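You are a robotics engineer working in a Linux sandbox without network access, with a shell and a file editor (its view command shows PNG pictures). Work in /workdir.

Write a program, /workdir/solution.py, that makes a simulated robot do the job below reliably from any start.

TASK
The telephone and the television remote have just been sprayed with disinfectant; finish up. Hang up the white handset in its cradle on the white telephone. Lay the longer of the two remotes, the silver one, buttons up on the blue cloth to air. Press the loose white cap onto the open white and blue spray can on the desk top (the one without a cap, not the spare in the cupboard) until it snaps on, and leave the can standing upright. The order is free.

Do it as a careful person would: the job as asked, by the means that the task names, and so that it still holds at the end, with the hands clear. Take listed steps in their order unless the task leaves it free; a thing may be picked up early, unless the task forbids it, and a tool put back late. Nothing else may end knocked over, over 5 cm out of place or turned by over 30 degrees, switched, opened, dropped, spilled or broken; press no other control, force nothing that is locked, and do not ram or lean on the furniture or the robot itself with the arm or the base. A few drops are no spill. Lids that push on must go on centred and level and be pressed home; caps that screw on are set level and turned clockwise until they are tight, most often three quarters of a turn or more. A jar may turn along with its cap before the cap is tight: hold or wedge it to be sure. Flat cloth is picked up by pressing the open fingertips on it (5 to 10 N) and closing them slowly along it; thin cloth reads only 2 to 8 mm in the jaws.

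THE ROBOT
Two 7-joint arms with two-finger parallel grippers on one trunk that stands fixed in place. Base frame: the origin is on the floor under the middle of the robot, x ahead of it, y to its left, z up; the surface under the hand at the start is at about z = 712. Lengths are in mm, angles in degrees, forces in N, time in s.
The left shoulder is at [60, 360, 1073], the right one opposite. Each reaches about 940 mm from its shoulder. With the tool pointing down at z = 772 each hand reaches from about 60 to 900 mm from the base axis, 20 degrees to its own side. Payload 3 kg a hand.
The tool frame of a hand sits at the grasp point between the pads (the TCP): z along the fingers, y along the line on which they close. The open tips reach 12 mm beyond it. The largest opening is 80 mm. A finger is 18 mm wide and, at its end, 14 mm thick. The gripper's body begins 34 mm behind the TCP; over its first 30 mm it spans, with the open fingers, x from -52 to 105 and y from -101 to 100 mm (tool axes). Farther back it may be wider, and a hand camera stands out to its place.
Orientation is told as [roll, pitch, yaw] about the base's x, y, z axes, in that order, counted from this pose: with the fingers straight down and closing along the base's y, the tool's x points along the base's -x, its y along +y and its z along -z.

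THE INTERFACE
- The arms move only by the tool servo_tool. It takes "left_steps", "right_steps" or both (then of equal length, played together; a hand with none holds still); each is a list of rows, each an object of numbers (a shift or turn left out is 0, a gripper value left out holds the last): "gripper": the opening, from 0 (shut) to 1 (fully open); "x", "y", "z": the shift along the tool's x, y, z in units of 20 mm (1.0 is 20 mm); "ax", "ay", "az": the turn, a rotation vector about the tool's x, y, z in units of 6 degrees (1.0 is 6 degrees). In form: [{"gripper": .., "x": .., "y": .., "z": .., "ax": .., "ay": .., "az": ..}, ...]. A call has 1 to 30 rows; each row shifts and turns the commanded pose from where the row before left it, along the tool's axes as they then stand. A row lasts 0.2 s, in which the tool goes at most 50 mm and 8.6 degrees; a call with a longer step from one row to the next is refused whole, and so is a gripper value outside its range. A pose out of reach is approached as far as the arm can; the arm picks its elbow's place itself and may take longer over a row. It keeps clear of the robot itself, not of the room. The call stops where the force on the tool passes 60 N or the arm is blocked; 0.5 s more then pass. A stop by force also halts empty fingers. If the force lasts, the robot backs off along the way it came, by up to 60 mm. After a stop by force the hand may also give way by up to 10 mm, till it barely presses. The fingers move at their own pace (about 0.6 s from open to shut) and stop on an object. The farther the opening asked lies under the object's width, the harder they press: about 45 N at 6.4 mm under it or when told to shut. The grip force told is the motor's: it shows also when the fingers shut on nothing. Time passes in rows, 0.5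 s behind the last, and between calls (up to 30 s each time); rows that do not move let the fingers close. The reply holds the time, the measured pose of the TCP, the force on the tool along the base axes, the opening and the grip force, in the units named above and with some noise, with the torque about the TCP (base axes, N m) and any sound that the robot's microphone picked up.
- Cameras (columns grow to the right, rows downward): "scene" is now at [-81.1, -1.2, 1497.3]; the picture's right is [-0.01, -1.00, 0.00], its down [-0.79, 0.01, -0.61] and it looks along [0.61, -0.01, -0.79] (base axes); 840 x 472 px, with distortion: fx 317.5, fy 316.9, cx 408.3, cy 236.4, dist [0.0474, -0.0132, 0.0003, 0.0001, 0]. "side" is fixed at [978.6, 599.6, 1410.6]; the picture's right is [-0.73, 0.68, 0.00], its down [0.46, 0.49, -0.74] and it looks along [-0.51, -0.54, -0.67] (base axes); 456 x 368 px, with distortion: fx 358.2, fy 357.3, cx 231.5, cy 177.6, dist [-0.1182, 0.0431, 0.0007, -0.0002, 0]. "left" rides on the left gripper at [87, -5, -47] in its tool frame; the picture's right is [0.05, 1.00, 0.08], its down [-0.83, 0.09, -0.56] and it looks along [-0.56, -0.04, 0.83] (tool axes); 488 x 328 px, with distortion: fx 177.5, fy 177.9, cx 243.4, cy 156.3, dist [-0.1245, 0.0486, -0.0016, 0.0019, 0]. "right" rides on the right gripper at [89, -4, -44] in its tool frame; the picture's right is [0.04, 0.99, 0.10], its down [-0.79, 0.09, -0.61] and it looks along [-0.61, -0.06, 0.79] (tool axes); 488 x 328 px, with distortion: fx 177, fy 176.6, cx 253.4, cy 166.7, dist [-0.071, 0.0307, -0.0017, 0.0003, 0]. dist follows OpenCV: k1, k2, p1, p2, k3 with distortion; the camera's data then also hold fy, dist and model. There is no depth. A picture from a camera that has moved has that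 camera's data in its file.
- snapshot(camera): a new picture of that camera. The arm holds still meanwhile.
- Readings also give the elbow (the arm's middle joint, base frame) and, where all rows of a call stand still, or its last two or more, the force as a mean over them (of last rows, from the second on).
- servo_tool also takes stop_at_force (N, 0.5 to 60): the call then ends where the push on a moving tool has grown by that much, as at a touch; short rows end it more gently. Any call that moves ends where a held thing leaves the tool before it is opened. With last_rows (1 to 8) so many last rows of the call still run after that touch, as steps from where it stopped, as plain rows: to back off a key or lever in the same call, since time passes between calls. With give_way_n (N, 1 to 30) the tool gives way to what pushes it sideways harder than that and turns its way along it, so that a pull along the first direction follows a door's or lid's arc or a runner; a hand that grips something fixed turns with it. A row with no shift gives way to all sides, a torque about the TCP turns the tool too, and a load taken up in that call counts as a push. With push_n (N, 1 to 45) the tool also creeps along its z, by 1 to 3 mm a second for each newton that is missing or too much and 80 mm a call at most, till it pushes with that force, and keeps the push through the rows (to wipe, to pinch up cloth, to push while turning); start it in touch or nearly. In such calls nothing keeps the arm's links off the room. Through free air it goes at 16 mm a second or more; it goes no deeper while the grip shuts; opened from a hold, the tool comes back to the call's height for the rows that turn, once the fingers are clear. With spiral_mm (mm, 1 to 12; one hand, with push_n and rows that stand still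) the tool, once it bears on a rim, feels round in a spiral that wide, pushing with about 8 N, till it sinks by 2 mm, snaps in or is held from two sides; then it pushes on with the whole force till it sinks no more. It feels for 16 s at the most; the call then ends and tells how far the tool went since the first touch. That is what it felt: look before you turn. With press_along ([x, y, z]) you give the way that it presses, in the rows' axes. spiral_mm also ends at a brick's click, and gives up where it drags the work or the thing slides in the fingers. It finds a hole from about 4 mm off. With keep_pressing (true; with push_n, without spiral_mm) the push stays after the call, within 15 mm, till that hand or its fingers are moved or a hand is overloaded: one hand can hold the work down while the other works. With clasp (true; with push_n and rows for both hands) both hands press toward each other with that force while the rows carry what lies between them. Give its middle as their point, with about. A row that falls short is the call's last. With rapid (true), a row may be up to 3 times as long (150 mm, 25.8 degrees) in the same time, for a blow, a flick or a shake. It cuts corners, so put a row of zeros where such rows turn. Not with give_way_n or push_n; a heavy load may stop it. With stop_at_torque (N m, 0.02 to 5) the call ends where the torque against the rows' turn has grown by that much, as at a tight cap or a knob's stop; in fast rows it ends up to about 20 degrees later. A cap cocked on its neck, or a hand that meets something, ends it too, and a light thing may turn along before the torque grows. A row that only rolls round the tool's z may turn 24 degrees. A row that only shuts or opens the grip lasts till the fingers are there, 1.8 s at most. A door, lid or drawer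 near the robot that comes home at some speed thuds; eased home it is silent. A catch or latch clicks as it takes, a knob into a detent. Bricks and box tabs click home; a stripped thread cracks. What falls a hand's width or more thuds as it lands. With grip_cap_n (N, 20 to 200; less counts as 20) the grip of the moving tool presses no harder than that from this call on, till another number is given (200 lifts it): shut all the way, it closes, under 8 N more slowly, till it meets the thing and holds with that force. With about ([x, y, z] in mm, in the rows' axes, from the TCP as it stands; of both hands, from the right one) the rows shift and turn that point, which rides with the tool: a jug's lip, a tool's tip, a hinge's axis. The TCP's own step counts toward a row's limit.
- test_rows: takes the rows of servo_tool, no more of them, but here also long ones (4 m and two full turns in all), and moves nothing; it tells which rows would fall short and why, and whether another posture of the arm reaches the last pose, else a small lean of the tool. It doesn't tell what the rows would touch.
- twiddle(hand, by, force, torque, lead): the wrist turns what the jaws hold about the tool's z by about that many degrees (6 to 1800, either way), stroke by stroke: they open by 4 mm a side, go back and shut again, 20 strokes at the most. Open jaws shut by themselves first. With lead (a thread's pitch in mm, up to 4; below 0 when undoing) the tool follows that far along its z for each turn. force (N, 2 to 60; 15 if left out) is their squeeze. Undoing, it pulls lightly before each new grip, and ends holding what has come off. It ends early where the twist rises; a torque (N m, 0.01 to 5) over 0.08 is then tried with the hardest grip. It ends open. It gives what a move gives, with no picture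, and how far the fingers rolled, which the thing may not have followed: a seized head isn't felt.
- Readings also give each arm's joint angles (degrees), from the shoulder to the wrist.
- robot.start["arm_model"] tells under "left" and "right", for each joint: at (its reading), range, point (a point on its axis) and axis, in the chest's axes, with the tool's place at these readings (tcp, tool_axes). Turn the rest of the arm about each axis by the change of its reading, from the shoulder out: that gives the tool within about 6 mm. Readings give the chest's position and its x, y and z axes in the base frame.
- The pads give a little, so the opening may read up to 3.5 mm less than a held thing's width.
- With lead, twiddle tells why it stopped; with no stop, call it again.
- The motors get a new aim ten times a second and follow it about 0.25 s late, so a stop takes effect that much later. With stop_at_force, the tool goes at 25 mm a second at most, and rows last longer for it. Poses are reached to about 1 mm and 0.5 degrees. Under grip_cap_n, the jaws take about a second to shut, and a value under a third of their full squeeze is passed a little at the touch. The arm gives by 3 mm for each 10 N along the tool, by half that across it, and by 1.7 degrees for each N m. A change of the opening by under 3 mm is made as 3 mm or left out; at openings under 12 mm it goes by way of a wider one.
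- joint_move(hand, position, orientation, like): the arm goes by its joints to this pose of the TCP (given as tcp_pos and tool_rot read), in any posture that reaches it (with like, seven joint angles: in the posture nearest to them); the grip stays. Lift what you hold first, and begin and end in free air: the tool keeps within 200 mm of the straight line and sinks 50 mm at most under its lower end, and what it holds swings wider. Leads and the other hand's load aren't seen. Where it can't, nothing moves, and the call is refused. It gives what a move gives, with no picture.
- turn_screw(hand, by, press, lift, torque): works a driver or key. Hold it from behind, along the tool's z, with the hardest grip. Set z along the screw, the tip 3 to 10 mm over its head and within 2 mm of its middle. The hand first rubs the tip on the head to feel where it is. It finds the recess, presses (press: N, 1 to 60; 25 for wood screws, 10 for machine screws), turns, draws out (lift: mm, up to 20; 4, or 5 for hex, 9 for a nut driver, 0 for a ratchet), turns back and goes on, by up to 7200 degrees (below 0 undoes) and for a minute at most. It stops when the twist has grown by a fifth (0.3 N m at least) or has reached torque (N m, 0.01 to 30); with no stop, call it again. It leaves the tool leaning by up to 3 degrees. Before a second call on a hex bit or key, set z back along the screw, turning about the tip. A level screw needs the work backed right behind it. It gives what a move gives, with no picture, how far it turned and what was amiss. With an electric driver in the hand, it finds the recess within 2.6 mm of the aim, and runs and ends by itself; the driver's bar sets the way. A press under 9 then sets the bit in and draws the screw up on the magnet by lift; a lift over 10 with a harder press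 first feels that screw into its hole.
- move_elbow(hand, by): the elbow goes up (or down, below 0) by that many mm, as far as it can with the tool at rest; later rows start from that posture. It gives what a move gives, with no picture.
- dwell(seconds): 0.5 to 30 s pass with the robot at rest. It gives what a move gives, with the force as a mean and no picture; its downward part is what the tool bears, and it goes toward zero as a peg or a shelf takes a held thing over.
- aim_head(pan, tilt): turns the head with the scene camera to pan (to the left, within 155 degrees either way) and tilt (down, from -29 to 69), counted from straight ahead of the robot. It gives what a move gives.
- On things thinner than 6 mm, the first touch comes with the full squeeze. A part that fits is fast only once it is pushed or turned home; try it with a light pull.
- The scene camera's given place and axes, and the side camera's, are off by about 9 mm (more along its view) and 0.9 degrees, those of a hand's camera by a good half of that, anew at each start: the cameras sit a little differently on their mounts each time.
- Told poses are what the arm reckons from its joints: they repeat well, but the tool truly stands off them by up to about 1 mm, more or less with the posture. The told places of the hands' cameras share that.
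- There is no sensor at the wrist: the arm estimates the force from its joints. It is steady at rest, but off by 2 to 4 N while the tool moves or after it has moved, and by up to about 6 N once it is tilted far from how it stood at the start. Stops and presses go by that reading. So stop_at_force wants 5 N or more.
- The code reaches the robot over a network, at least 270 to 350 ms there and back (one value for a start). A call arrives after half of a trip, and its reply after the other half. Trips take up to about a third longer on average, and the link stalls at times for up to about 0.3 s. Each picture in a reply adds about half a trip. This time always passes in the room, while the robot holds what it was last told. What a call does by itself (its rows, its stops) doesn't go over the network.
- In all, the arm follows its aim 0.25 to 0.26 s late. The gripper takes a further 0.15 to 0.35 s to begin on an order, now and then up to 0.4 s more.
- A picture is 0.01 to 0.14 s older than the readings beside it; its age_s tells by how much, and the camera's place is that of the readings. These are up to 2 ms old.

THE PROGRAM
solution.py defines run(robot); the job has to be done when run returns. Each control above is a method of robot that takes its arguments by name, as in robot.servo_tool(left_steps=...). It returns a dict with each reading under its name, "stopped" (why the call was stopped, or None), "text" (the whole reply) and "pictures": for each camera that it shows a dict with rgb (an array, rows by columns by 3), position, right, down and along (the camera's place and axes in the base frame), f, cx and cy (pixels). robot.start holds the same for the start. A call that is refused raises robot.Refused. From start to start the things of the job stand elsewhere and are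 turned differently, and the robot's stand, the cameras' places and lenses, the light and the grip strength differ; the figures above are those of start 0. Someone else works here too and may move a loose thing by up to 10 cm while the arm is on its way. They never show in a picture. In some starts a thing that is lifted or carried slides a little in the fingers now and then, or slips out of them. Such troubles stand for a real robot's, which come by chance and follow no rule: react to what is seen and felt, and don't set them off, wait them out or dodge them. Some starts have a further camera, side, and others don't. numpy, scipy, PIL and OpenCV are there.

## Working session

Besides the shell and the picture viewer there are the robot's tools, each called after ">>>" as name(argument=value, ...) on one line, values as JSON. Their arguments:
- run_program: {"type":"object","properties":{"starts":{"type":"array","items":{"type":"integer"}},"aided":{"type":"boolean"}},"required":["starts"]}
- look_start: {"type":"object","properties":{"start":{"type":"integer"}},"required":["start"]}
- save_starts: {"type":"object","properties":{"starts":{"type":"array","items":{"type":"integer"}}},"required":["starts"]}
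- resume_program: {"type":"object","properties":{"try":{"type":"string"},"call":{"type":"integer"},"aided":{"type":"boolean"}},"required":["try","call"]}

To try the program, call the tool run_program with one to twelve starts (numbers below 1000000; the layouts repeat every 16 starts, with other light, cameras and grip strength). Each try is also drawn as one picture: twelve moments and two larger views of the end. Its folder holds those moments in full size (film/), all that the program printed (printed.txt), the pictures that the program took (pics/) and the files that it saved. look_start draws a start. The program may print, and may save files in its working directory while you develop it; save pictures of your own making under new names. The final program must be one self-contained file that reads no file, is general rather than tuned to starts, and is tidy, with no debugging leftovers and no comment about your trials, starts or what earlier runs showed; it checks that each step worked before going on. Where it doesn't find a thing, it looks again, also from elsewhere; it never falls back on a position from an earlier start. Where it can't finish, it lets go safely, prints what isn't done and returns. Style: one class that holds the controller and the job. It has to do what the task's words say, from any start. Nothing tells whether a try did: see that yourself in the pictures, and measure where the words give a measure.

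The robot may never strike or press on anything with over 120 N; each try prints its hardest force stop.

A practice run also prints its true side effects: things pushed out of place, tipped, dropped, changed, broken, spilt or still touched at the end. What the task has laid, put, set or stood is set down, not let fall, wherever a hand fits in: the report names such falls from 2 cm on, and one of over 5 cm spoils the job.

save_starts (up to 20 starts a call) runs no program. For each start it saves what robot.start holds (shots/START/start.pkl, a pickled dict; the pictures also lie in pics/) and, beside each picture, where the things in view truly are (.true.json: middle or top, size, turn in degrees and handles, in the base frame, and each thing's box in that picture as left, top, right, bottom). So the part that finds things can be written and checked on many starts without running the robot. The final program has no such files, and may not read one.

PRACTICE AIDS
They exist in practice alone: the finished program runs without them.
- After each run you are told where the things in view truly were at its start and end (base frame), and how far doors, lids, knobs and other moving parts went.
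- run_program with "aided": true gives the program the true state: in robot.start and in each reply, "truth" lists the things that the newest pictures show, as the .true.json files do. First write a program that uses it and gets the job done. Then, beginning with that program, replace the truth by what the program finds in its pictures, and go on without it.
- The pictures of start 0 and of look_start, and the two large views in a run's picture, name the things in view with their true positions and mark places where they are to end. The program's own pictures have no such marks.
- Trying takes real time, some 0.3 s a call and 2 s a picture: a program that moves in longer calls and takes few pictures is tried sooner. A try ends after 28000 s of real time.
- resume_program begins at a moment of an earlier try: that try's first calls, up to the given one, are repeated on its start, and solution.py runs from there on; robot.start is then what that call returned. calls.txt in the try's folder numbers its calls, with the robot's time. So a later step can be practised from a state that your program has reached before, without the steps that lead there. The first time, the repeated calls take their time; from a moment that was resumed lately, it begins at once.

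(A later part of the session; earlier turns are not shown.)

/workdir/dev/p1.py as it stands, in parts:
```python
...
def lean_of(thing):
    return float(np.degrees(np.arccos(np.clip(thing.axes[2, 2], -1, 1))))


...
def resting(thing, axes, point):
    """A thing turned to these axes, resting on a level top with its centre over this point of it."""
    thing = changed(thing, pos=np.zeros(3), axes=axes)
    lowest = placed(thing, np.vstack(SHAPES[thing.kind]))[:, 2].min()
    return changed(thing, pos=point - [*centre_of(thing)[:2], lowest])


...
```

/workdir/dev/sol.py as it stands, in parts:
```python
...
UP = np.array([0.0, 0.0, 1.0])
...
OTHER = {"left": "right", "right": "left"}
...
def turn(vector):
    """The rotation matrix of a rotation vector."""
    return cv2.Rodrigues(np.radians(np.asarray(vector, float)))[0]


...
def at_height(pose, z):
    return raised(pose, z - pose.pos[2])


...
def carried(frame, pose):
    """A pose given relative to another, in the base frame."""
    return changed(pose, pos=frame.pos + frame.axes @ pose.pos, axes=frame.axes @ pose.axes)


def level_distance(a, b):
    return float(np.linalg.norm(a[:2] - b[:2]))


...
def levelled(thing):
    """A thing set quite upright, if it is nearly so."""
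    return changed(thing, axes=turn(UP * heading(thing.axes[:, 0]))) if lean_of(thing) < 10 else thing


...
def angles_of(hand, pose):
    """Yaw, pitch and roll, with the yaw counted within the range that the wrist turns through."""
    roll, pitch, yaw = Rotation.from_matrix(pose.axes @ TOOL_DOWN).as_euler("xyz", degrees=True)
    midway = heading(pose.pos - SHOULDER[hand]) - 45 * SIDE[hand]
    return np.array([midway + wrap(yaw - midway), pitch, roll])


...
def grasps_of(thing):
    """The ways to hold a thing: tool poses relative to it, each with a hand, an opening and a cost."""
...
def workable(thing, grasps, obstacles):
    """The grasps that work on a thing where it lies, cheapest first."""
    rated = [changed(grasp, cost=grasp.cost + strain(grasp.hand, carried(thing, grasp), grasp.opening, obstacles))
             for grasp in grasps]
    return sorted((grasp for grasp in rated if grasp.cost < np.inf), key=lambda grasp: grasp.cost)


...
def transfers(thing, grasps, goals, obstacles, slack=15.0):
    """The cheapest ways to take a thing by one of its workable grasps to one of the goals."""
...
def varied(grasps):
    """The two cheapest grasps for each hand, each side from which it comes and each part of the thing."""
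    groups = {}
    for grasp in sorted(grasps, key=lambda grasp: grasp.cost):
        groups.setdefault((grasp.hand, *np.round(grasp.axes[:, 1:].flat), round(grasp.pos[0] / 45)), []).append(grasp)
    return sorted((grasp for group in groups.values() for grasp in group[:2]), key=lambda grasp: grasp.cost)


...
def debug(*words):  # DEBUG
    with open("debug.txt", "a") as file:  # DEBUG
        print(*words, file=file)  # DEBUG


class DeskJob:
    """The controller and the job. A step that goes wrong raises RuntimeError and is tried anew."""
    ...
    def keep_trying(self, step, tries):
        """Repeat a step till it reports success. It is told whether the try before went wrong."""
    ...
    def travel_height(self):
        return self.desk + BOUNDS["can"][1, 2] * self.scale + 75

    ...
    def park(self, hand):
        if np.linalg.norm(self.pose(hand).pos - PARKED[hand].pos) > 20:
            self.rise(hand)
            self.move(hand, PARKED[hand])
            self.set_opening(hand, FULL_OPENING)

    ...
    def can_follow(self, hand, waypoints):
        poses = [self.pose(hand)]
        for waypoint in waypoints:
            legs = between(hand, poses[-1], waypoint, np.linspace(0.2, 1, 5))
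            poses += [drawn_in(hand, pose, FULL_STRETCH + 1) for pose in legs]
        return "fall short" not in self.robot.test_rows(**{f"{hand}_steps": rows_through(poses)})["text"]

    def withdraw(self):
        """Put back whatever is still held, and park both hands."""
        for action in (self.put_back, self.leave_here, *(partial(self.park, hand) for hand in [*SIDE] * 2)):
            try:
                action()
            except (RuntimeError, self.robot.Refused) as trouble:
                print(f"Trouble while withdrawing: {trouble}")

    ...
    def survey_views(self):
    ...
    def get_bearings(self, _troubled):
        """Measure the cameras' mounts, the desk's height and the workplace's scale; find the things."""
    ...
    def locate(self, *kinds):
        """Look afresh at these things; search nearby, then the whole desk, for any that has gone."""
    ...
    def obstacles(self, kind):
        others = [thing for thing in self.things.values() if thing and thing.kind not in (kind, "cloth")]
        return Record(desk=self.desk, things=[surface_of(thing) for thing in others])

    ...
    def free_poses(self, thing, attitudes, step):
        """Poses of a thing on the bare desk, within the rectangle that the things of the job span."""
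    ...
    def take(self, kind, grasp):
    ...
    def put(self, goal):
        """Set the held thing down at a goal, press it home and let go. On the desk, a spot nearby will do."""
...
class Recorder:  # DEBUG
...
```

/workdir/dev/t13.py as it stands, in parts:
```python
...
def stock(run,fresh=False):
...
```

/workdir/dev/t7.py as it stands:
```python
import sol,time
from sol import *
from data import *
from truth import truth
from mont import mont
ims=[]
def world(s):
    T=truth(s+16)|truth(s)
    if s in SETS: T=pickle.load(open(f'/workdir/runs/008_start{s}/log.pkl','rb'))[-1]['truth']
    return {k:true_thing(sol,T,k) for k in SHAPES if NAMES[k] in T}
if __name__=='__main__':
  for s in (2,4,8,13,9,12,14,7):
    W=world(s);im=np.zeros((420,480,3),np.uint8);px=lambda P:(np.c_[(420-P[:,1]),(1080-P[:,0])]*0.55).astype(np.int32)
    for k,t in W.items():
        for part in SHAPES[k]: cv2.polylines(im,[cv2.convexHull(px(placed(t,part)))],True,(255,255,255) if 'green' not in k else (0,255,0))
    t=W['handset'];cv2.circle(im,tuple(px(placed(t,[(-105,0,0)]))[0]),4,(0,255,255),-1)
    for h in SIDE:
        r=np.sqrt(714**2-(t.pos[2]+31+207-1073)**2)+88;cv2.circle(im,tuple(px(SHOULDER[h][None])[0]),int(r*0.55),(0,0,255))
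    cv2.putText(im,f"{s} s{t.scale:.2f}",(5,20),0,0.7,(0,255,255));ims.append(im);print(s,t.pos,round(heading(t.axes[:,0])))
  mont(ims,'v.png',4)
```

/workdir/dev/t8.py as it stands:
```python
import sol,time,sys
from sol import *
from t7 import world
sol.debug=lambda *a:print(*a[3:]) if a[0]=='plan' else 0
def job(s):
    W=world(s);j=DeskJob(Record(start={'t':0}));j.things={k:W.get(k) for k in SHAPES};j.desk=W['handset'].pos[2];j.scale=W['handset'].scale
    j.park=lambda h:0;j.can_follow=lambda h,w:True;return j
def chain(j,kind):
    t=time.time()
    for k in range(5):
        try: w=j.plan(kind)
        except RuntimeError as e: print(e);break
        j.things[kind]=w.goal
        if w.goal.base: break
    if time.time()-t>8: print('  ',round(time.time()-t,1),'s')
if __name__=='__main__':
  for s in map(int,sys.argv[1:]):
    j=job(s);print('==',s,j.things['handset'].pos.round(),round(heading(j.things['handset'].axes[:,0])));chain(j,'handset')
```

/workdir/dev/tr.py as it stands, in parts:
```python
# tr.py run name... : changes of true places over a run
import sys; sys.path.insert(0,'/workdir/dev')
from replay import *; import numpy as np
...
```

>>> run_program(starts=[8,11,13,15,3,14], aided=true)

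```text
start 8: the program ran to its end; ended at 508 s after 256 calls; force stops 0; side effects: none; picture: runs/016_start8/film.png
truly, at the start (base frame, mm): telephone handset middle [840.0, -147.0, 826.0], turned 166.0 degrees; telephone cradle top [898.0, 290.0, 838.0], turned -91.0 degrees; television remote middle [548.0, -255.0, 814.0], turned -159.0 degrees; blue screen cloth middle [573.0, 124.0, 806.0], its own corners [[659.0, 207.0, 806.0], [494.0, 209.0, 805.0], [492.0, 45.0, 805.0], [655.0, 43.0, 805.0]], 100% lying open; disinfectant spray can middle [725.0, -180.0, 892.0], turned -172.0 degrees; disinfectant spray button middle [725.0, -180.0, 993.0], slid to -0.0 (shut 0.0, open 3.0); black cleaner cap middle [623.0, -535.0, 980.0], turned 174.0 degrees; television remote volume down button middle [508.0, -282.0, 828.0], slid to -0.0 (shut 0.0, open 2.0); television remote volume up button middle [489.0, -289.0, 828.0], slid to -0.0 (shut 0.0, open 2.0); television remote number one button middle [534.0, -276.0, 828.0], slid to -0.0 (shut 0.0, open 2.0); television remote power button middle [465.0, -299.0, 828.0], slid to -0.0 (shut 0.0, open 2.0); television remote number two button middle [528.0, -262.0, 828.0], slid to -0.0 (shut 0.0, open 2.0); television remote channel down button middle [500.0, -260.0, 828.0], slid to -0.0 (shut 0.0, open 2.0); television remote channel up button middle [481.0, -267.0, 828.0], slid to -0.0 (shut 0.0, open 2.0); television remote number four button middle [553.0, -269.0, 828.0], slid to -0.0 (shut 0.0, open 2.0); television remote number three button middle [523.0, -248.0, 828.0], slid to -0.0 (shut 0.0, open 2.0)
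truly, at the end (base frame, mm): telephone handset middle [898.0, 289.0, 862.0], turned -91.0 degrees; telephone cradle top [898.0, 290.0, 838.0], turned -91.0 degrees; television remote middle [571.0, 127.0, 820.0], turned 150.0 degrees; blue screen cloth middle [573.0, 124.0, 805.0], its own corners [[659.0, 208.0, 806.0], [493.0, 210.0, 805.0], [491.0, 45.0, 805.0], [656.0, 43.0, 805.0]], 100% lying open; disinfectant spray can middle [725.0, -179.0, 892.0], turned -172.0 degrees; black cleaner cap middle [623.0, -535.0, 980.0], turned 174.0 degrees; black screen cleaner can middle [623.0, -535.0, 884.0], turned 174.0 degrees; keyboard tick key middle [363.0, -709.0, 730.0], slid to -0.0 (shut 0.0, open 4.0); keyboard tab key middle [342.0, -713.0, 729.0], slid to -0.0 (shut 0.0, open 4.0); keyboard esc key middle [390.0, -710.0, 732.0], slid to -0.0 (shut 0.0, open 4.0); keyboard caps key middle [322.0, -714.0, 727.0], slid to -0.0 (shut 0.0, open 4.0); keyboard one key middle [362.0, -729.0, 730.0], slid to -0.0 (shut 0.0, open 4.0); keyboard shift key middle [301.0, -718.0, 726.0], slid to -0.0 (shut 0.0, open 4.0); keyboard control key middle [281.0, -706.0, 724.0], slid to -0.0 (shut 0.0, open 4.0); keyboard q key middle [341.0, -738.0, 729.0], slid to -0.0 (shut 0.0, open 4.0); keyboard a key middle [320.0, -742.0, 727.0], slid to -0.0 (shut 0.0, open 4.0)
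truly, parts that move: disinfectant spray button slides from 0 (shut) to 3 (open) mm: -0 at the start, -0 to -0 on the way, -0 at the end; television remote volume down button slides from 0 (shut) to 2 (open) mm: -0 at the start, -0 to -0 on the way, -0 at the end; television remote volume up button slides from 0 (shut) to 2 (open) mm: -0 at the start, -0 to -0 on the way, -0 at the end; television remote number one button slides from 0 (shut) to 2 (open) mm: -0 at the start, -0 to -0 on the way, -0 at the end; television remote power button slides from 0 (shut) to 2 (open) mm: -0 at the start, -0 to -0 on the way, -0 at the end; television remote number two button slides from 0 (shut) to 2 (open) mm: -0 at the start, -0 to -0 on the way, -0 at the end; television remote channel down button slides from 0 (shut) to 2 (open) mm: -0 at the start, -0 to -0 on the way, -0 at the end; television remote channel up button slides from 0 (shut) to 2 (open) mm: -0 at the start, -0 to -0 on the way, -0 at the end
All done.

start 11: the program ran to its end; ended at 454 s after 219 calls; force stops 0; side effects: none; picture: runs/016_start11/film.png
truly, at the start (base frame, mm): telephone handset middle [756.0, -56.0, 740.0], turned 106.0 degrees; telephone cradle top [759.0, 191.0, 751.0], turned -96.0 degrees; television remote middle [353.0, -327.0, 730.0], turned 74.0 degrees; blue screen cloth middle [457.0, 66.0, 722.0], its own corners [[540.0, 135.0, 722.0], [392.0, 148.0, 721.0], [378.0, 2.0, 721.0], [525.0, -12.0, 721.0]], 100% lying open; disinfectant spray can middle [787.0, -194.0, 800.0], turned -42.0 degrees; green fogger cap middle [514.0, -89.0, 846.0], turned -145.0 degrees; telephone flash key middle [701.0, 102.0, 753.0], slid to -0.0 (shut 0.0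, open 2.0); telephone hash key middle [727.0, 95.0, 753.0], slid to -0.0 (shut 0.0, open 2.0); telephone star key middle [731.0, 134.0, 753.0], slid to -0.0 (shut 0.0, open 2.0); telephone number nine key middle [747.0, 93.0, 753.0], slid to -0.0 (shut 0.0, open 2.0); telephone number seven key middle [750.0, 132.0, 753.0], slid to -0.0 (shut 0.0, open 2.0); coiled handset cord middle [751.0, 92.0, 751.0]; telephone number six key middle [766.0, 91.0, 753.0], slid to -0.0 (shut 0.0, open 2.0); telephone number four key middle [770.0, 130.0, 753.0], slid to -0.0 (shut 0.0, open 2.0); telephone middle [752.0, 147.0, 739.0], turned -96.0 degrees; telephone number two key middle [787.0, 109.0, 753.0], slid to -0.0 (shut 0.0, open 2.0)
truly, at the end (base frame, mm): telephone handset middle [759.0, 191.0, 773.0], turned -96.0 degrees; telephone cradle top [759.0, 191.0, 751.0], turned -96.0 degrees; television remote middle [459.0, 65.0, 734.0], turned 39.0 degrees; blue screen cloth middle [457.0, 66.0, 722.0], its own corners [[540.0, 135.0, 721.0], [392.0, 149.0, 722.0], [378.0, 2.0, 721.0], [525.0, -11.0, 721.0]], 100% lying open; disinfectant spray can middle [789.0, -194.0, 800.0], turned -42.0 degrees; black cleaner cap middle [454.0, -527.0, 878.0], turned 169.0 degrees; black screen cleaner can middle [454.0, -527.0, 792.0], turned 169.0 degrees; stereo power button middle [611.0, 582.0, 805.0], slid to -0.0 (shut 0.0, open 2.0)
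truly, parts that move: telephone flash key slides from 0 (shut) to 2 (open) mm: -0 at the start, -0 to -0 on the way, -0 at the end; telephone hash key slides from 0 (shut) to 2 (open) mm: -0 at the start, -0 to -0 on the way, -0 at the end; telephone star key slides from 0 (shut) to 2 (open) mm: -0 at the start, -0 to -0 on the way, -0 at the end; telephone number nine key slides from 0 (shut) to 2 (open) mm: -0 at the start, -0 to -0 on the way, -0 at the end; telephone number seven key slides from 0 (shut) to 2 (open) mm: -0 at the start, -0 to -0 on the way, -0 at the end; telephone number six key slides from 0 (shut) to 2 (open) mm: -0 at the start, -0 to -0 on the way, -0 at the end; telephone number four key slides from 0 (shut) to 2 (open) mm: -0 at the start, -0 to -0 on the way, -0 at the end; telephone number two key slides from 0 (shut) to 2 (open) mm: -0 at the start, -0 to -0 on the way, -0 at the end
All done.

start 13: the program ran to its end; ended at 420 s after 219 calls; force stops 0; side effects: none; picture: runs/016_start13/film.png
truly, at the start (base frame, mm): telephone handset middle [813.0, -15.0, 819.0], turned -80.0 degrees; telephone cradle top [789.0, 170.0, 831.0], turned -87.0 degrees; television remote middle [485.0, -400.0, 808.0], turned -168.0 degrees; blue screen cloth middle [484.0, -13.0, 799.0], its own corners [[562.0, 75.0, 800.0], [401.0, 65.0, 799.0], [410.0, -94.0, 799.0], [569.0, -85.0, 799.0]], 100% lying open; disinfectant spray can middle [823.0, -185.0, 884.0], turned -123.0 degrees; green fogger cap middle [555.0, -166.0, 935.0], turned -108.0 degrees; telephone redial key middle [739.0, 99.0, 833.0], slid to -0.0 (shut 0.0, open 2.0); telephone flash key middle [740.0, 65.0, 833.0], slid to -0.0 (shut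 0.0, open 2.0); telephone star key middle [768.0, 105.0, 833.0], slid to -0.0 (shut 0.0, open 2.0); telephone number zero key middle [769.0, 83.0, 833.0], slid to -0.0 (shut 0.0, open 2.0); television remote channel down button middle [438.0, -398.0, 821.0], slid to -0.0 (shut 0.0, open 1.0); coiled handset cord middle [614.0, 63.0, 809.0]; telephone hash key middle [770.0, 62.0, 833.0], slid to -0.0 (shut 0.0, open 2.0); television remote channel up button middle [419.0, -402.0, 821.0], slid to -0.0 (shut 0.0, open 1.0); television remote number one button middle [468.0, -418.0, 821.0], slid to -0.0 (shut 0.0, open 1.0); television remote volume down button middle [443.0, -420.0, 821.0], slid to -0.0 (shut 0.0, open 1.0)
truly, at the end (base frame, mm): telephone handset middle [789.0, 169.0, 854.0], turned -87.0 degrees; telephone cradle top [789.0, 170.0, 831.0], turned -87.0 degrees; television remote middle [483.0, -17.0, 813.0], turned -150.0 degrees; blue screen cloth middle [484.0, -13.0, 799.0], its own corners [[562.0, 69.0, 799.0], [402.0, 65.0, 799.0], [410.0, -94.0, 799.0], [569.0, -85.0, 799.0]], 100% lying open; disinfectant spray can middle [823.0, -186.0, 884.0], turned -123.0 degrees; black cleaner cap middle [576.0, -650.0, 969.0], turned 178.0 degrees; stereo power button middle [567.0, 567.0, 890.0], slid to -0.0 (shut 0.0, open 2.0); stereo tuning knob middle [581.0, 627.0, 901.0], turned to 0.0 degrees (shut 0.0, open 270.0); black screen cleaner can middle [576.0, -650.0, 876.0], turned 178.0 degrees; stereo source button middle [601.0, 568.0, 890.0], slid to -0.0 (shut 0.0, open 2.0); card case lid middle [574.0, -532.0, 806.0], turned to -0.0 degrees (shut 0.0, open 115.0); metal card case middle [575.0, -532.0, 800.0], turned -125.0 degrees
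truly, parts that move: telephone redial key slides from 0 (shut) to 2 (open) mm: -0 at the start, -0 to -0 on the way, -0 at the end; telephone flash key slides from 0 (shut) to 2 (open) mm: -0 at the start, -0 to -0 on the way, -0 at the end; telephone star key slides from 0 (shut) to 2 (open) mm: -0 at the start, -0 to -0 on the way, -0 at the end; telephone number zero key slides from 0 (shut) to 2 (open) mm: -0 at the start, -0 to -0 on the way, -0 at the end; television remote channel down button slides from 0 (shut) to 1 (open) mm: -0 at the start, -0 to -0 on the way, -0 at the end; telephone hash key slides from 0 (shut) to 2 (open) mm: -0 at the start, -0 to -0 on the way, -0 at the end; television remote channel up button slides from 0 (shut) to 1 (open) mm: -0 at the start, -0 to -0 on the way, -0 at the end; television remote number one button slides from 0 (shut) to 1 (open) mm: -0 at the start, -0 to -0 on the way, -0 at the end
All done.

start 15: the program ran to its end; ended at 429 s after 216 calls; force stops 0; side effects: none; picture: runs/016_start15/film.png
truly, at the start (base frame, mm): telephone handset middle [590.0, -100.0, 710.0], turned 0.0 degrees; telephone cradle top [687.0, 234.0, 721.0], turned -92.0 degrees; television remote middle [360.0, -238.0, 700.0], turned -173.0 degrees; blue screen cloth middle [403.0, 96.0, 693.0], its own corners [[480.0, 167.0, 693.0], [336.0, 172.0, 692.0], [332.0, 30.0, 692.0], [473.0, 25.0, 692.0]], 100% lying open; disinfectant spray can middle [691.0, -72.0, 768.0], turned 81.0 degrees; disinfectant spray button middle [691.0, -72.0, 855.0], slid to -0.0 (shut 0.0, open 2.0); black cleaner cap middle [434.0, -474.0, 843.0], turned 173.0 degrees; order sheet middle [585.0, -384.0, 690.0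], its own corners [[686.0, -255.0, 690.0], [485.0, -254.0, 690.0], [484.0, -513.0, 690.0], [685.0, -514.0, 690.0]], 100% lying open; green fogger cap middle [457.0, -60.0, 813.0], turned 179.0 degrees; telephone redial key middle [637.0, 174.0, 722.0], slid to -0.0 (shut 0.0, open 2.0); telephone star key middle [663.0, 177.0, 722.0], slid to -0.0 (shut 0.0, open 2.0); telephone number seven key middle [682.0, 177.0, 722.0], slid to -0.0 (shut 0.0, open 2.0); black screen cleaner can middle [434.0, -474.0, 761.0], turned 173.0 degrees; telephone number zero key middle [663.0, 158.0, 722.0], slid to -0.0 (shut 0.0, open 2.0); card case lid middle [442.0, -370.0, 699.0], turned to -0.0 degrees (shut 0.0, open 115.0); telephone number four key middle [701.0, 176.0, 722.0], slid to -0.0 (shut 0.0, open 2.0)
truly, at the end (base frame, mm): telephone handset middle [685.0, 233.0, 742.0], turned -92.0 degrees; telephone cradle top [687.0, 234.0, 721.0], turned -92.0 degrees; television remote middle [399.0, 94.0, 705.0], turned 135.0 degrees; blue screen cloth middle [401.0, 97.0, 693.0], its own corners [[454.0, 172.0, 692.0], [336.0, 171.0, 692.0], [332.0, 30.0, 692.0], [475.0, 30.0, 692.0]], 96% lying open; disinfectant spray can middle [693.0, -74.0, 768.0], turned 82.0 degrees; black cleaner cap middle [434.0, -474.0, 843.0], turned 173.0 degrees; stereo power button middle [523.0, 601.0, 773.0], slid to -0.0 (shut 0.0, open 2.0); black screen cleaner can middle [434.0, -474.0, 761.0], turned 173.0 degrees; stereo tuning knob middle [540.0, 654.0, 783.0], turned to 0.0 degrees (shut 0.0, open 270.0); stereo source button middle [553.0, 600.0, 773.0], slid to -0.0 (shut 0.0, open 2.0)
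truly, parts that move: disinfectant spray button slides from 0 (shut) to 2 (open) mm: -0 at the start, -0 to -0 on the way, -0 at the end; telephone redial key slides from 0 (shut) to 2 (open) mm: -0 at the start, -0 to -0 on the way, -0 at the end; telephone star key slides from 0 (shut) to 2 (open) mm: -0 at the start, -0 to -0 on the way, -0 at the end; telephone number seven key slides from 0 (shut) to 2 (open) mm: -0 at the start, -0 to -0 on the way, -0 at the end; telephone number zero key slides from 0 (shut) to 2 (open) mm: -0 at the start, -0 to -0 on the way, -0 at the end; card case lid turns from 0 (shut) to 115 (open) degrees: -0 at the start, -0 to -0 on the way, -0 at the end; telephone number four key slides from 0 (shut) to 2 (open) mm: -0 at the start, -0 to -0 on the way, -0 at the end; left mouse button slides from 0 (shut) to 1 (open) mm: -0 at the start, -0 to -0 on the way, -0 at the end
All done.

start 3: the program ran to its end; ended at 508 s after 255 calls; force stops 0; side effects: none; picture: runs/016_start3/film.png
truly, at the start (base frame, mm): telephone handset middle [767.0, -162.0, 734.0], turned -104.0 degrees; telephone cradle top [668.0, 325.0, 745.0], turned -89.0 degrees; television remote middle [371.0, -177.0, 724.0], turned -162.0 degrees; blue screen cloth middle [384.0, 165.0, 716.0], its own corners [[458.0, 243.0, 716.0], [310.0, 239.0, 716.0], [314.0, 93.0, 716.0], [460.0, 96.0, 715.0]], 100% lying open; disinfectant spray can middle [582.0, -136.0, 794.0], turned -20.0 degrees; disinfectant spray button middle [582.0, -136.0, 884.0], slid to -0.0 (shut 0.0, open 2.0); black cleaner cap middle [450.0, -421.0, 872.0], turned 176.0 degrees; green fogger cap middle [453.0, 22.0, 840.0], turned -128.0 degrees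; television remote last channel button middle [425.0, -159.0, 736.0], slid to -0.0 (shut 0.0, open 1.0); television remote number zero button middle [405.0, -166.0, 736.0], slid to -0.0 (shut 0.0, open 1.0); television remote number seven button middle [392.0, -184.0, 736.0], slid to -0.0 (shut 0.0, open 1.0); television remote number eight button middle [388.0, -171.0, 736.0], slid to -0.0 (shut 0.0, open 1.0); television remote number nine button middle [384.0, -159.0, 736.0], slid to -0.0 (shut 0.0, open 1.0); order sheet middle [601.0, -319.0, 713.0], its own corners [[699.0, -180.0, 713.0], [492.0, -189.0, 713.0], [503.0, -457.0, 713.0], [711.0, -448.0, 713.0]], 100% lying open; television remote number four button middle [375.0, -190.0, 736.0], slid to -0.0 (shut 0.0, open 1.0); card case lid middle [452.0, -313.0, 722.0], turned to -0.0 degrees (shut 0.0, open 115.0)
truly, at the end (base frame, mm): telephone handset middle [667.0, 326.0, 767.0], turned -89.0 degrees; telephone cradle top [668.0, 325.0, 745.0], turned -89.0 degrees; television remote middle [385.0, 164.0, 729.0], turned -132.0 degrees; blue screen cloth middle [384.0, 165.0, 716.0], its own corners [[458.0, 243.0, 716.0], [310.0, 239.0, 716.0], [314.0, 93.0, 715.0], [460.0, 97.0, 715.0]], 100% lying open; disinfectant spray can middle [582.0, -136.0, 794.0], turned -20.0 degrees; black cleaner cap middle [450.0, -421.0, 872.0], turned 176.0 degrees; stereo power button middle [477.0, 694.0, 799.0], slid to -0.0 (shut 0.0, open 2.0); stereo source button middle [508.0, 695.0, 799.0], slid to -0.0 (shut 0.0, open 2.0); stereo tuning knob middle [491.0, 749.0, 809.0], turned to 0.0 degrees (shut 0.0, open 270.0); black screen cleaner can middle [450.0, -421.0, 786.0], turned 176.0 degrees; second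 binder clip lever middle [492.0, -632.0, 735.0], turned to -0.0 degrees (shut 0.0, open 38.0)
truly, parts that move: disinfectant spray button slides from 0 (shut) to 2 (open) mm: -0 at the start, -0 to -0 on the way, -0 at the end; television remote last channel button slides from 0 (shut) to 1 (open) mm: -0 at the start, -0 to -0 on the way, -0 at the end; television remote number zero button slides from 0 (shut) to 1 (open) mm: -0 at the start, -0 to -0 on the way, -0 at the end; television remote number seven button slides from 0 (shut) to 1 (open) mm: -0 at the start, -0 to -0 on the way, -0 at the end; television remote number eight button slides from 0 (shut) to 1 (open) mm: -0 at the start, -0 to -0 on the way, -0 at the end; television remote number nine button slides from 0 (shut) to 1 (open) mm: -0 at the start, -0 to -0 on the way, -0 at the end; television remote number four button slides from 0 (shut) to 1 (open) mm: -0 at the start, -0 to -0 on the way, -0 at the end; card case lid turns from 0 (shut) to 115 (open) degrees: -0 at the start, -0 to -0 on the way, -0 at the end
All done.

start 14: the program ran to its end; ended at 566 s after 284 calls; force stops 0; side effects: none; picture: runs/016_start14/film.png
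truly, at the start (base frame, mm): telephone handset middle [774.0, 58.0, 819.0], turned 0.0 degrees; telephone cradle top [906.0, 370.0, 832.0], turned -89.0 degrees; television remote middle [579.0, -312.0, 808.0], turned 83.0 degrees; blue screen cloth middle [597.0, 194.0, 800.0], its own corners [[677.0, 280.0, 800.0], [516.0, 274.0, 799.0], [521.0, 114.0, 799.0], [681.0, 120.0, 799.0]], 100% lying open; disinfectant spray can middle [900.0, 7.0, 884.0], turned -96.0 degrees; green fogger cap middle [664.0, 31.0, 935.0], turned -112.0 degrees; black cleaner cap middle [674.0, -446.0, 970.0], turned 176.0 degrees; television remote power button middle [577.0, -220.0, 821.0], slid to -0.0 (shut 0.0, open 1.0); television remote volume up button middle [575.0, -246.0, 821.0], slid to -0.0 (shut 0.0, open 1.0); television remote volume down button middle [572.0, -265.0, 821.0], slid to -0.0 (shut 0.0, open 1.0); television remote channel up button middle [598.0, -248.0, 821.0], slid to -0.0 (shut 0.0, open 1.0); television remote channel down button middle [595.0, -268.0, 821.0], slid to -0.0 (shut 0.0, open 1.0); television remote number four button middle [564.0, -310.0, 821.0], slid to -0.0 (shut 0.0, open 1.0); white spray cap middle [555.0, 50.0, 820.0], turned 174.0 degrees; television remote number seven button middle [562.0, -330.0, 821.0], slid to -0.0 (shut 0.0, open 1.0); stereo remote back button middle [575.0, -71.0, 818.0], slid to -0.0 (shut 0.0, open 1.0)
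truly, at the end (base frame, mm): telephone handset middle [905.0, 370.0, 855.0], turned -87.0 degrees; telephone cradle top [906.0, 370.0, 832.0], turned -89.0 degrees; television remote middle [596.0, 197.0, 814.0], turned 156.0 degrees; blue screen cloth middle [594.0, 198.0, 800.0], its own corners [[664.0, 291.0, 799.0], [509.0, 274.0, 799.0], [523.0, 112.0, 799.0], [684.0, 129.0, 799.0]], 100% lying open; disinfectant spray can middle [899.0, 7.0, 884.0], turned -96.0 degrees; black cleaner cap middle [674.0, -446.0, 970.0], turned 176.0 degrees; keyboard control key middle [348.0, -628.0, 721.0], slid to -0.0 (shut 0.0, open 4.0); keyboard shift key middle [368.0, -638.0, 722.0], slid to -0.0 (shut 0.0, open 4.0); keyboard caps key middle [388.0, -633.0, 723.0], slid to -0.0 (shut 0.0, open 4.0); keyboard fn key middle [348.0, -652.0, 721.0], slid to -0.0 (shut 0.0, open 4.0); keyboard tab key middle [408.0, -631.0, 725.0], slid to -0.0 (shut 0.0, open 4.0); keyboard a key middle [388.0, -661.0, 723.0], slid to -0.0 (shut 0.0, open 4.0); keyboard z key middle [368.0, -670.0, 722.0], slid to -0.0 (shut 0.0, open 4.0); keyboard q key middle [408.0, -656.0, 725.0], slid to -0.0 (shut 0.0, open 4.0); keyboard tick key middle [428.0, -627.0, 726.0], slid to -0.0 (shut 0.0, open 4.0); keyboard alt key middle [348.0, -677.0, 721.0], slid to -0.0 (shut 0.0, open 4.0)
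truly, parts that move: television remote power button slides from 0 (shut) to 1 (open) mm: -0 at the start, -0 to -0 on the way, -0 at the end; television remote volume up button slides from 0 (shut) to 1 (open) mm: -0 at the start, -0 to -0 on the way, -0 at the end; television remote volume down button slides from 0 (shut) to 1 (open) mm: -0 at the start, -0 to -0 on the way, -0 at the end; television remote channel up button slides from 0 (shut) to 1 (open) mm: -0 at the start, -0 to -0 on the way, -0 at the end; television remote channel down button slides from 0 (shut) to 1 (open) mm: -0 at the start, -0 to -0 on the way, -0 at the end; television remote number four button slides from 0 (shut) to 1 (open) mm: -0 at the start, -0 to -0 on the way, -0 at the end; television remote number seven button slides from 0 (shut) to 1 (open) mm: -0 at the start, -0 to -0 on the way, -0 at the end; stereo remote back button slides from 0 (shut) to 1 (open) mm: -0 at the start, -0 to -0 on the way, -0 at the end
All done.
```

```bash
cd /workdir/dev && cat > h1.py <<'E'
import sys; sys.path.insert(0,'/workdir/dev')
import importlib, sol; importlib.reload(sol)
from sol import *
def shift_to(j,kind,axes_list,near):
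    thing=levelled(j.things[kind]); obs=j.obstacles(kind)
    stops=j.free_poses(thing,axes_list,60)
    for s in stops: s.cost=level_distance(s.pos,near)/20
    stops=sorted(stops,key=lambda s:s.cost)[:150]
    for way in transfers(thing,varied(workable(thing,grasps_of(thing),obs)),stops,obs,3):
        g=way.grasp; a,b=carried(thing,g),carried(way.goal,g); hi=[at_height(p,j.travel_height()) for p in (a,b)]
        j.park(OTHER[g.hand])
        if j.can_follow(g.hand,[hi[0],a,*hi,b]):
            debug('harness',g.hand,way.cost,angles_of(g.hand,a).round(),angles_of(g.hand,b).round(),way.goal.pos.round())
            j.take(kind,g); j.put(way.goal); return
    raise RuntimeError('no way')
def run(robot):
    j=DeskJob(Recorder(robot)); j.get_bearings(False)
    near=j.things['cloth'].pos+[0,230,0]
    try:
        for pitch in (90,180):
            shift_to(j,'cap',[turn(UP*y)@turn([0,pitch,0]) for y in range(0,360,20)],near)
            debug('STATE',j.now['t'],j.things['cap'].pos.round(1),j.things['cap'].axes[:,2].round(2))
            j.locate('cap')
            debug('FOUND',j.now['t'],j.things['cap'].pos.round(1),j.things['cap'].axes[:,2].round(2))
            j.survey_views()
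        print(j.keep_trying(partial(j.work_on,'cap'),5))
    except RuntimeError as e: print('ERR',e)
    j.withdraw()
E
cp h1.py ../solution.py
```

```text
(no output)
```

>>> run_program(starts=[100,107], aided=true)

```text
start 100: the program ran to its end; ended at 105 s after 45 calls; force stops 0; side effects: tv remote lies mostly off the cloth; picture: runs/017_start100/film.png
truly, at the start (base frame, mm): telephone handset middle [877.0, -158.0, 815.0], turned -151.0 degrees; telephone cradle top [798.0, 206.0, 828.0], turned -85.0 degrees; television remote middle [479.0, -511.0, 804.0], turned 87.0 degrees; blue screen cloth middle [500.0, 15.0, 796.0], its own corners [[576.0, 104.0, 796.0], [416.0, 90.0, 795.0], [429.0, -69.0, 795.0], [588.0, -55.0, 795.0]], 100% lying open; disinfectant spray can middle [667.0, -313.0, 880.0], turned -82.0 degrees; black cleaner cap middle [612.0, -616.0, 965.0], turned 180.0 degrees; disinfectant spray button middle [667.0, -313.0, 978.0], slid to -0.0 (shut 0.0, open 3.0); green fogger cap middle [579.0, -147.0, 931.0], turned -170.0 degrees; television remote channel down button middle [492.0, -466.0, 817.0], slid to -0.0 (shut 0.0, open 1.0); television remote channel up button middle [493.0, -447.0, 817.0], slid to -0.0 (shut 0.0, open 1.0); television remote number three button middle [494.0, -491.0, 817.0], slid to -0.0 (shut 0.0, open 1.0); black screen cleaner can middle [612.0, -616.0, 872.0], turned 180.0 degrees; television remote number two button middle [480.0, -491.0, 817.0], slid to -0.0 (shut 0.0, open 1.0); television remote volume down button middle [469.0, -465.0, 817.0], slid to -0.0 (shut 0.0, open 1.0); television remote number six button middle [493.0, -511.0, 817.0], slid to -0.0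 (shut 0.0, open 1.0); television remote volume up button middle [470.0, -445.0, 817.0], slid to -0.0 (shut 0.0, open 1.0)
truly, at the end (base frame, mm): telephone handset middle [877.0, -158.0, 815.0], turned -151.0 degrees; telephone cradle top [798.0, 206.0, 828.0], turned -85.0 degrees; television remote middle [479.0, -511.0, 804.0], turned 87.0 degrees; blue screen cloth middle [500.0, 15.0, 796.0], its own corners [[576.0, 104.0, 796.0], [416.0, 90.0, 795.0], [429.0, -69.0, 795.0], [588.0, -55.0, 795.0]], 100% lying open; disinfectant spray can middle [667.0, -313.0, 880.0], turned -82.0 degrees; black cleaner cap middle [612.0, -616.0, 965.0], turned 180.0 degrees; stereo power button middle [565.0, 594.0, 886.0], slid to -0.0 (shut 0.0, open 2.0); stereo tuning knob middle [577.0, 655.0, 897.0], turned to 0.0 degrees (shut 0.0, open 270.0); television remote last channel button middle [475.0, -573.0, 817.0], slid to -0.0 (shut 0.0, open 1.0); stereo source button middle [599.0, 597.0, 886.0], slid to -0.0 (shut 0.0, open 2.0); television remote volume down button middle [469.0, -465.0, 817.0], slid to -0.0 (shut 0.0, open 1.0); television remote volume up button middle [470.0, -445.0, 817.0], slid to -0.0 (shut 0.0, open 1.0); television remote channel down button middle [492.0, -466.0, 817.0], slid to -0.0 (shut 0.0, open 1.0); black screen cleaner can middle [612.0, -616.0, 872.0], turned 180.0 degrees; television remote channel up button middle [493.0, -447.0, 817.0], slid to -0.0 (shut 0.0, open 1.0)
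truly, parts that move: disinfectant spray button slides from 0 (shut) to 3 (open) mm: -0 at the start, -0 to -0 on the way, -0 at the end; television remote channel down button slides from 0 (shut) to 1 (open) mm: -0 at the start, -0 to -0 on the way, -0 at the end; television remote channel up button slides from 0 (shut) to 1 (open) mm: -0 at the start, -0 to -0 on the way, -0 at the end; television remote number three button slides from 0 (shut) to 1 (open) mm: -0 at the start, -0 to -0 on the way, -0 at the end; television remote number two button slides from 0 (shut) to 1 (open) mm: -0 at the start, -0 to -0 on the way, -0 at the end; television remote volume down button slides from 0 (shut) to 1 (open) mm: -0 at the start, -0 to -0 on the way, -0 at the end; television remote number six button slides from 0 (shut) to 1 (open) mm: -0 at the start, -0 to -0 on the way, -0 at the end; television remote volume up button slides from 0 (shut) to 1 (open) mm: -0 at the start, -0 to -0 on the way, -0 at the end
ERR no way

start 107: the program ran to its end; ended at 103 s after 43 calls; force stops 0; side effects: tv remote lies mostly off the cloth; picture: runs/017_start107/film.png
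truly, at the start (base frame, mm): telephone handset middle [757.0, -57.0, 740.0], turned 105.0 degrees; telephone cradle top [759.0, 191.0, 751.0], turned -96.0 degrees; television remote middle [353.0, -327.0, 730.0], turned 74.0 degrees; blue screen cloth middle [457.0, 66.0, 722.0], its own corners [[540.0, 135.0, 722.0], [392.0, 148.0, 721.0], [378.0, 2.0, 721.0], [525.0, -12.0, 721.0]], 100% lying open; disinfectant spray can middle [787.0, -194.0, 800.0], turned -42.0 degrees; black cleaner cap middle [454.0, -527.0, 878.0], turned 169.0 degrees; black screen cleaner can middle [454.0, -527.0, 792.0], turned 169.0 degrees; card case lid middle [468.0, -419.0, 729.0], turned to -0.0 degrees (shut 0.0, open 115.0); metal card case middle [469.0, -420.0, 723.0], turned -134.0 degrees; order sheet middle [616.0, -443.0, 719.0], its own corners [[729.0, -315.0, 719.0], [520.0, -302.0, 719.0], [503.0, -571.0, 719.0], [712.0, -584.0, 719.0]], 100% lying open; disinfectant spray button middle [787.0, -194.0, 890.0], slid to -0.0 (shut 0.0, open 2.0); green fogger cap middle [514.0, -89.0, 846.0], turned -145.0 degrees; black memory stick middle [494.0, -515.0, 724.0], turned 176.0 degrees; telephone redial key middle [704.0, 133.0, 753.0], slid to -0.0 (shut 0.0, open 2.0); telephone flash key middle [701.0, 102.0, 753.0], slid to -0.0 (shut 0.0, open 2.0); telephone number zero key middle [729.0, 115.0, 753.0], slid to -0.0 (shut 0.0, open 2.0)
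truly, at the end (base frame, mm): telephone handset middle [757.0, -57.0, 740.0], turned 105.0 degrees; telephone cradle top [759.0, 191.0, 751.0], turned -96.0 degrees; television remote middle [353.0, -327.0, 730.0], turned 74.0 degrees; blue screen cloth middle [457.0, 66.0, 722.0], its own corners [[540.0, 135.0, 722.0], [392.0, 148.0, 721.0], [378.0, 2.0, 721.0], [525.0, -12.0, 721.0]], 100% lying open; disinfectant spray can middle [787.0, -194.0, 800.0], turned -42.0 degrees; black cleaner cap middle [454.0, -527.0, 878.0], turned 169.0 degrees; black screen cleaner can middle [454.0, -527.0, 792.0], turned 169.0 degrees; stereo power button middle [611.0, 582.0, 805.0], slid to -0.0 (shut 0.0, open 2.0)
truly, parts that move: card case lid turns from 0 (shut) to 115 (open) degrees: -0 at the start, -0 to -0 on the way, -0 at the end; disinfectant spray button slides from 0 (shut) to 2 (open) mm: -0 at the start, -0 to -0 on the way, -0 at the end; telephone redial key slides from 0 (shut) to 2 (open) mm: -0 at the start, -0 to -0 on the way, -0 at the end; telephone flash key slides from 0 (shut) to 2 (open) mm: -0 at the start, -0 to -0 on the way, -0 at the end; telephone number zero key slides from 0 (shut) to 2 (open) mm: -0 at the start, -0 to -0 on the way, -0 at the end; left mouse button slides from 0 (shut) to 1 (open) mm: -0 at the start, -0 to -0 on the way, -0 at the end; mouse wheel turns from 0 (shut) to 360 (open) degrees: 0 at the start, 0 to 0 on the way, 0 at the end; right mouse button slides from 0 (shut) to 1 (open) mm: -0 at the start, -0 to -0 on the way, -0 at the end
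ERR no way
```

```bash
cd /workdir/runs && for s in 100 107; do echo "== $s"; grep -v "^load\|^eased\|^press\|^find [^c]" 017_start$s/debug.txt | cut -c1-170; done
```

```text
== 100
find cap [([452.8, -143.4, 791.6], 0, 0.97, 0.66), ([843.3, -95.9, 792.5], 0, 0.4, 0.58), ([915.7, -225.3, 791.9], 0, 0.49, 0.46)]
find cap [([452.7, -143.3, 791.7], 0, 0.99, 0.7)]
find can [([666.0, -312.8, 792.2], 0, 0.53, 0.32), ([579.0, -147.1, 792.2], 0, 0.4, 0.16)]
bearings 792.0 1.099 {'can': [666.0, -313.0, 792.0], 'green can': [573.0, -152.0, 792.0], 'black can 0': [625.0, -628.0, 792.0]}
== 107
find cap [([391.5, -67.4, 718.0], 0, 0.98, 0.74), ([691.4, -74.8, 719.4], 0, 0.37, 0.66), ([821.7, -39.0, 718.9], 0, 0.47, 0.58)]
find cap [([391.6, -67.4, 718.4], 0, 0.98, 0.74)]
find can [([786.7, -193.1, 719.1], 0, 0.68, 0.31), ([514.4, -89.0, 719.4], 0, 0.39, 0.13)]
bearings 719.1 1.015 {'can': [787.0, -193.0, 719.0], 'green can': [511.0, -89.0, 719.0], 'black can 0': [471.0, -681.0, 719.0], 'black can 1': [463.0, -541.0, 719.0], 'bl
```

```bash
cd /workdir/dev && cat > t15.py <<'E'
from t13 import *
import t8,time
from t8 import chain
for run in sys.argv[1:]:
    j=stock(run); cap=j.things['cap']; obs=j.obstacles('cap'); G=grasps_of(cap); W=workable(cap,G,obs)
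    print(run,len(G),len(W),sorted({round(180-lean_of(g)) for g in W}),sorted({round(180-lean_of(g)) for g in varied(W)}),sorted({round(180-lean_of(g)) for g in G}))
    for yaw,pitch in ((0,90),(90,90),(180,90),(0,180)):
        j.things['cap']=resting(cap,turn(UP*yaw)@turn([0,pitch,0]),cap.pos+[150,150,0]); j.tried=[]; print('--',yaw,pitch); chain(j,'cap')
E
python t15.py 017_start100
```

```text
017_start100 1080 109 [0, 12, 24, 36, 48, 60] [0, 12, 24, 36, 48, 60] [0, 12, 24, 36, 48, 60, 72, 84, 96, 108, 120, 132, 144, 156, 168, 180]
-- 0 90
right  cost 26 at [-6.  0. 30.] 59 [ 0. 30.  0.] [ 20. -60.   0.] to [ 666. -313.  945.] 20 0 can 670 385
-- 90 90
right  cost 26 at [-6.  0. 30.] 59 [90. 30. -0.] [100. -60.  -0.] to [ 666. -313.  945.] 100 0 can 640 570
-- 180 90
right  cost 26 at [-5.  0. 31.] 59 [180.  42.   0.] [140. -48.   0.] to [ 666. -313.  945.] 140 0 can 481 666
-- 0 180
neither hand has a free way to move the cap
```

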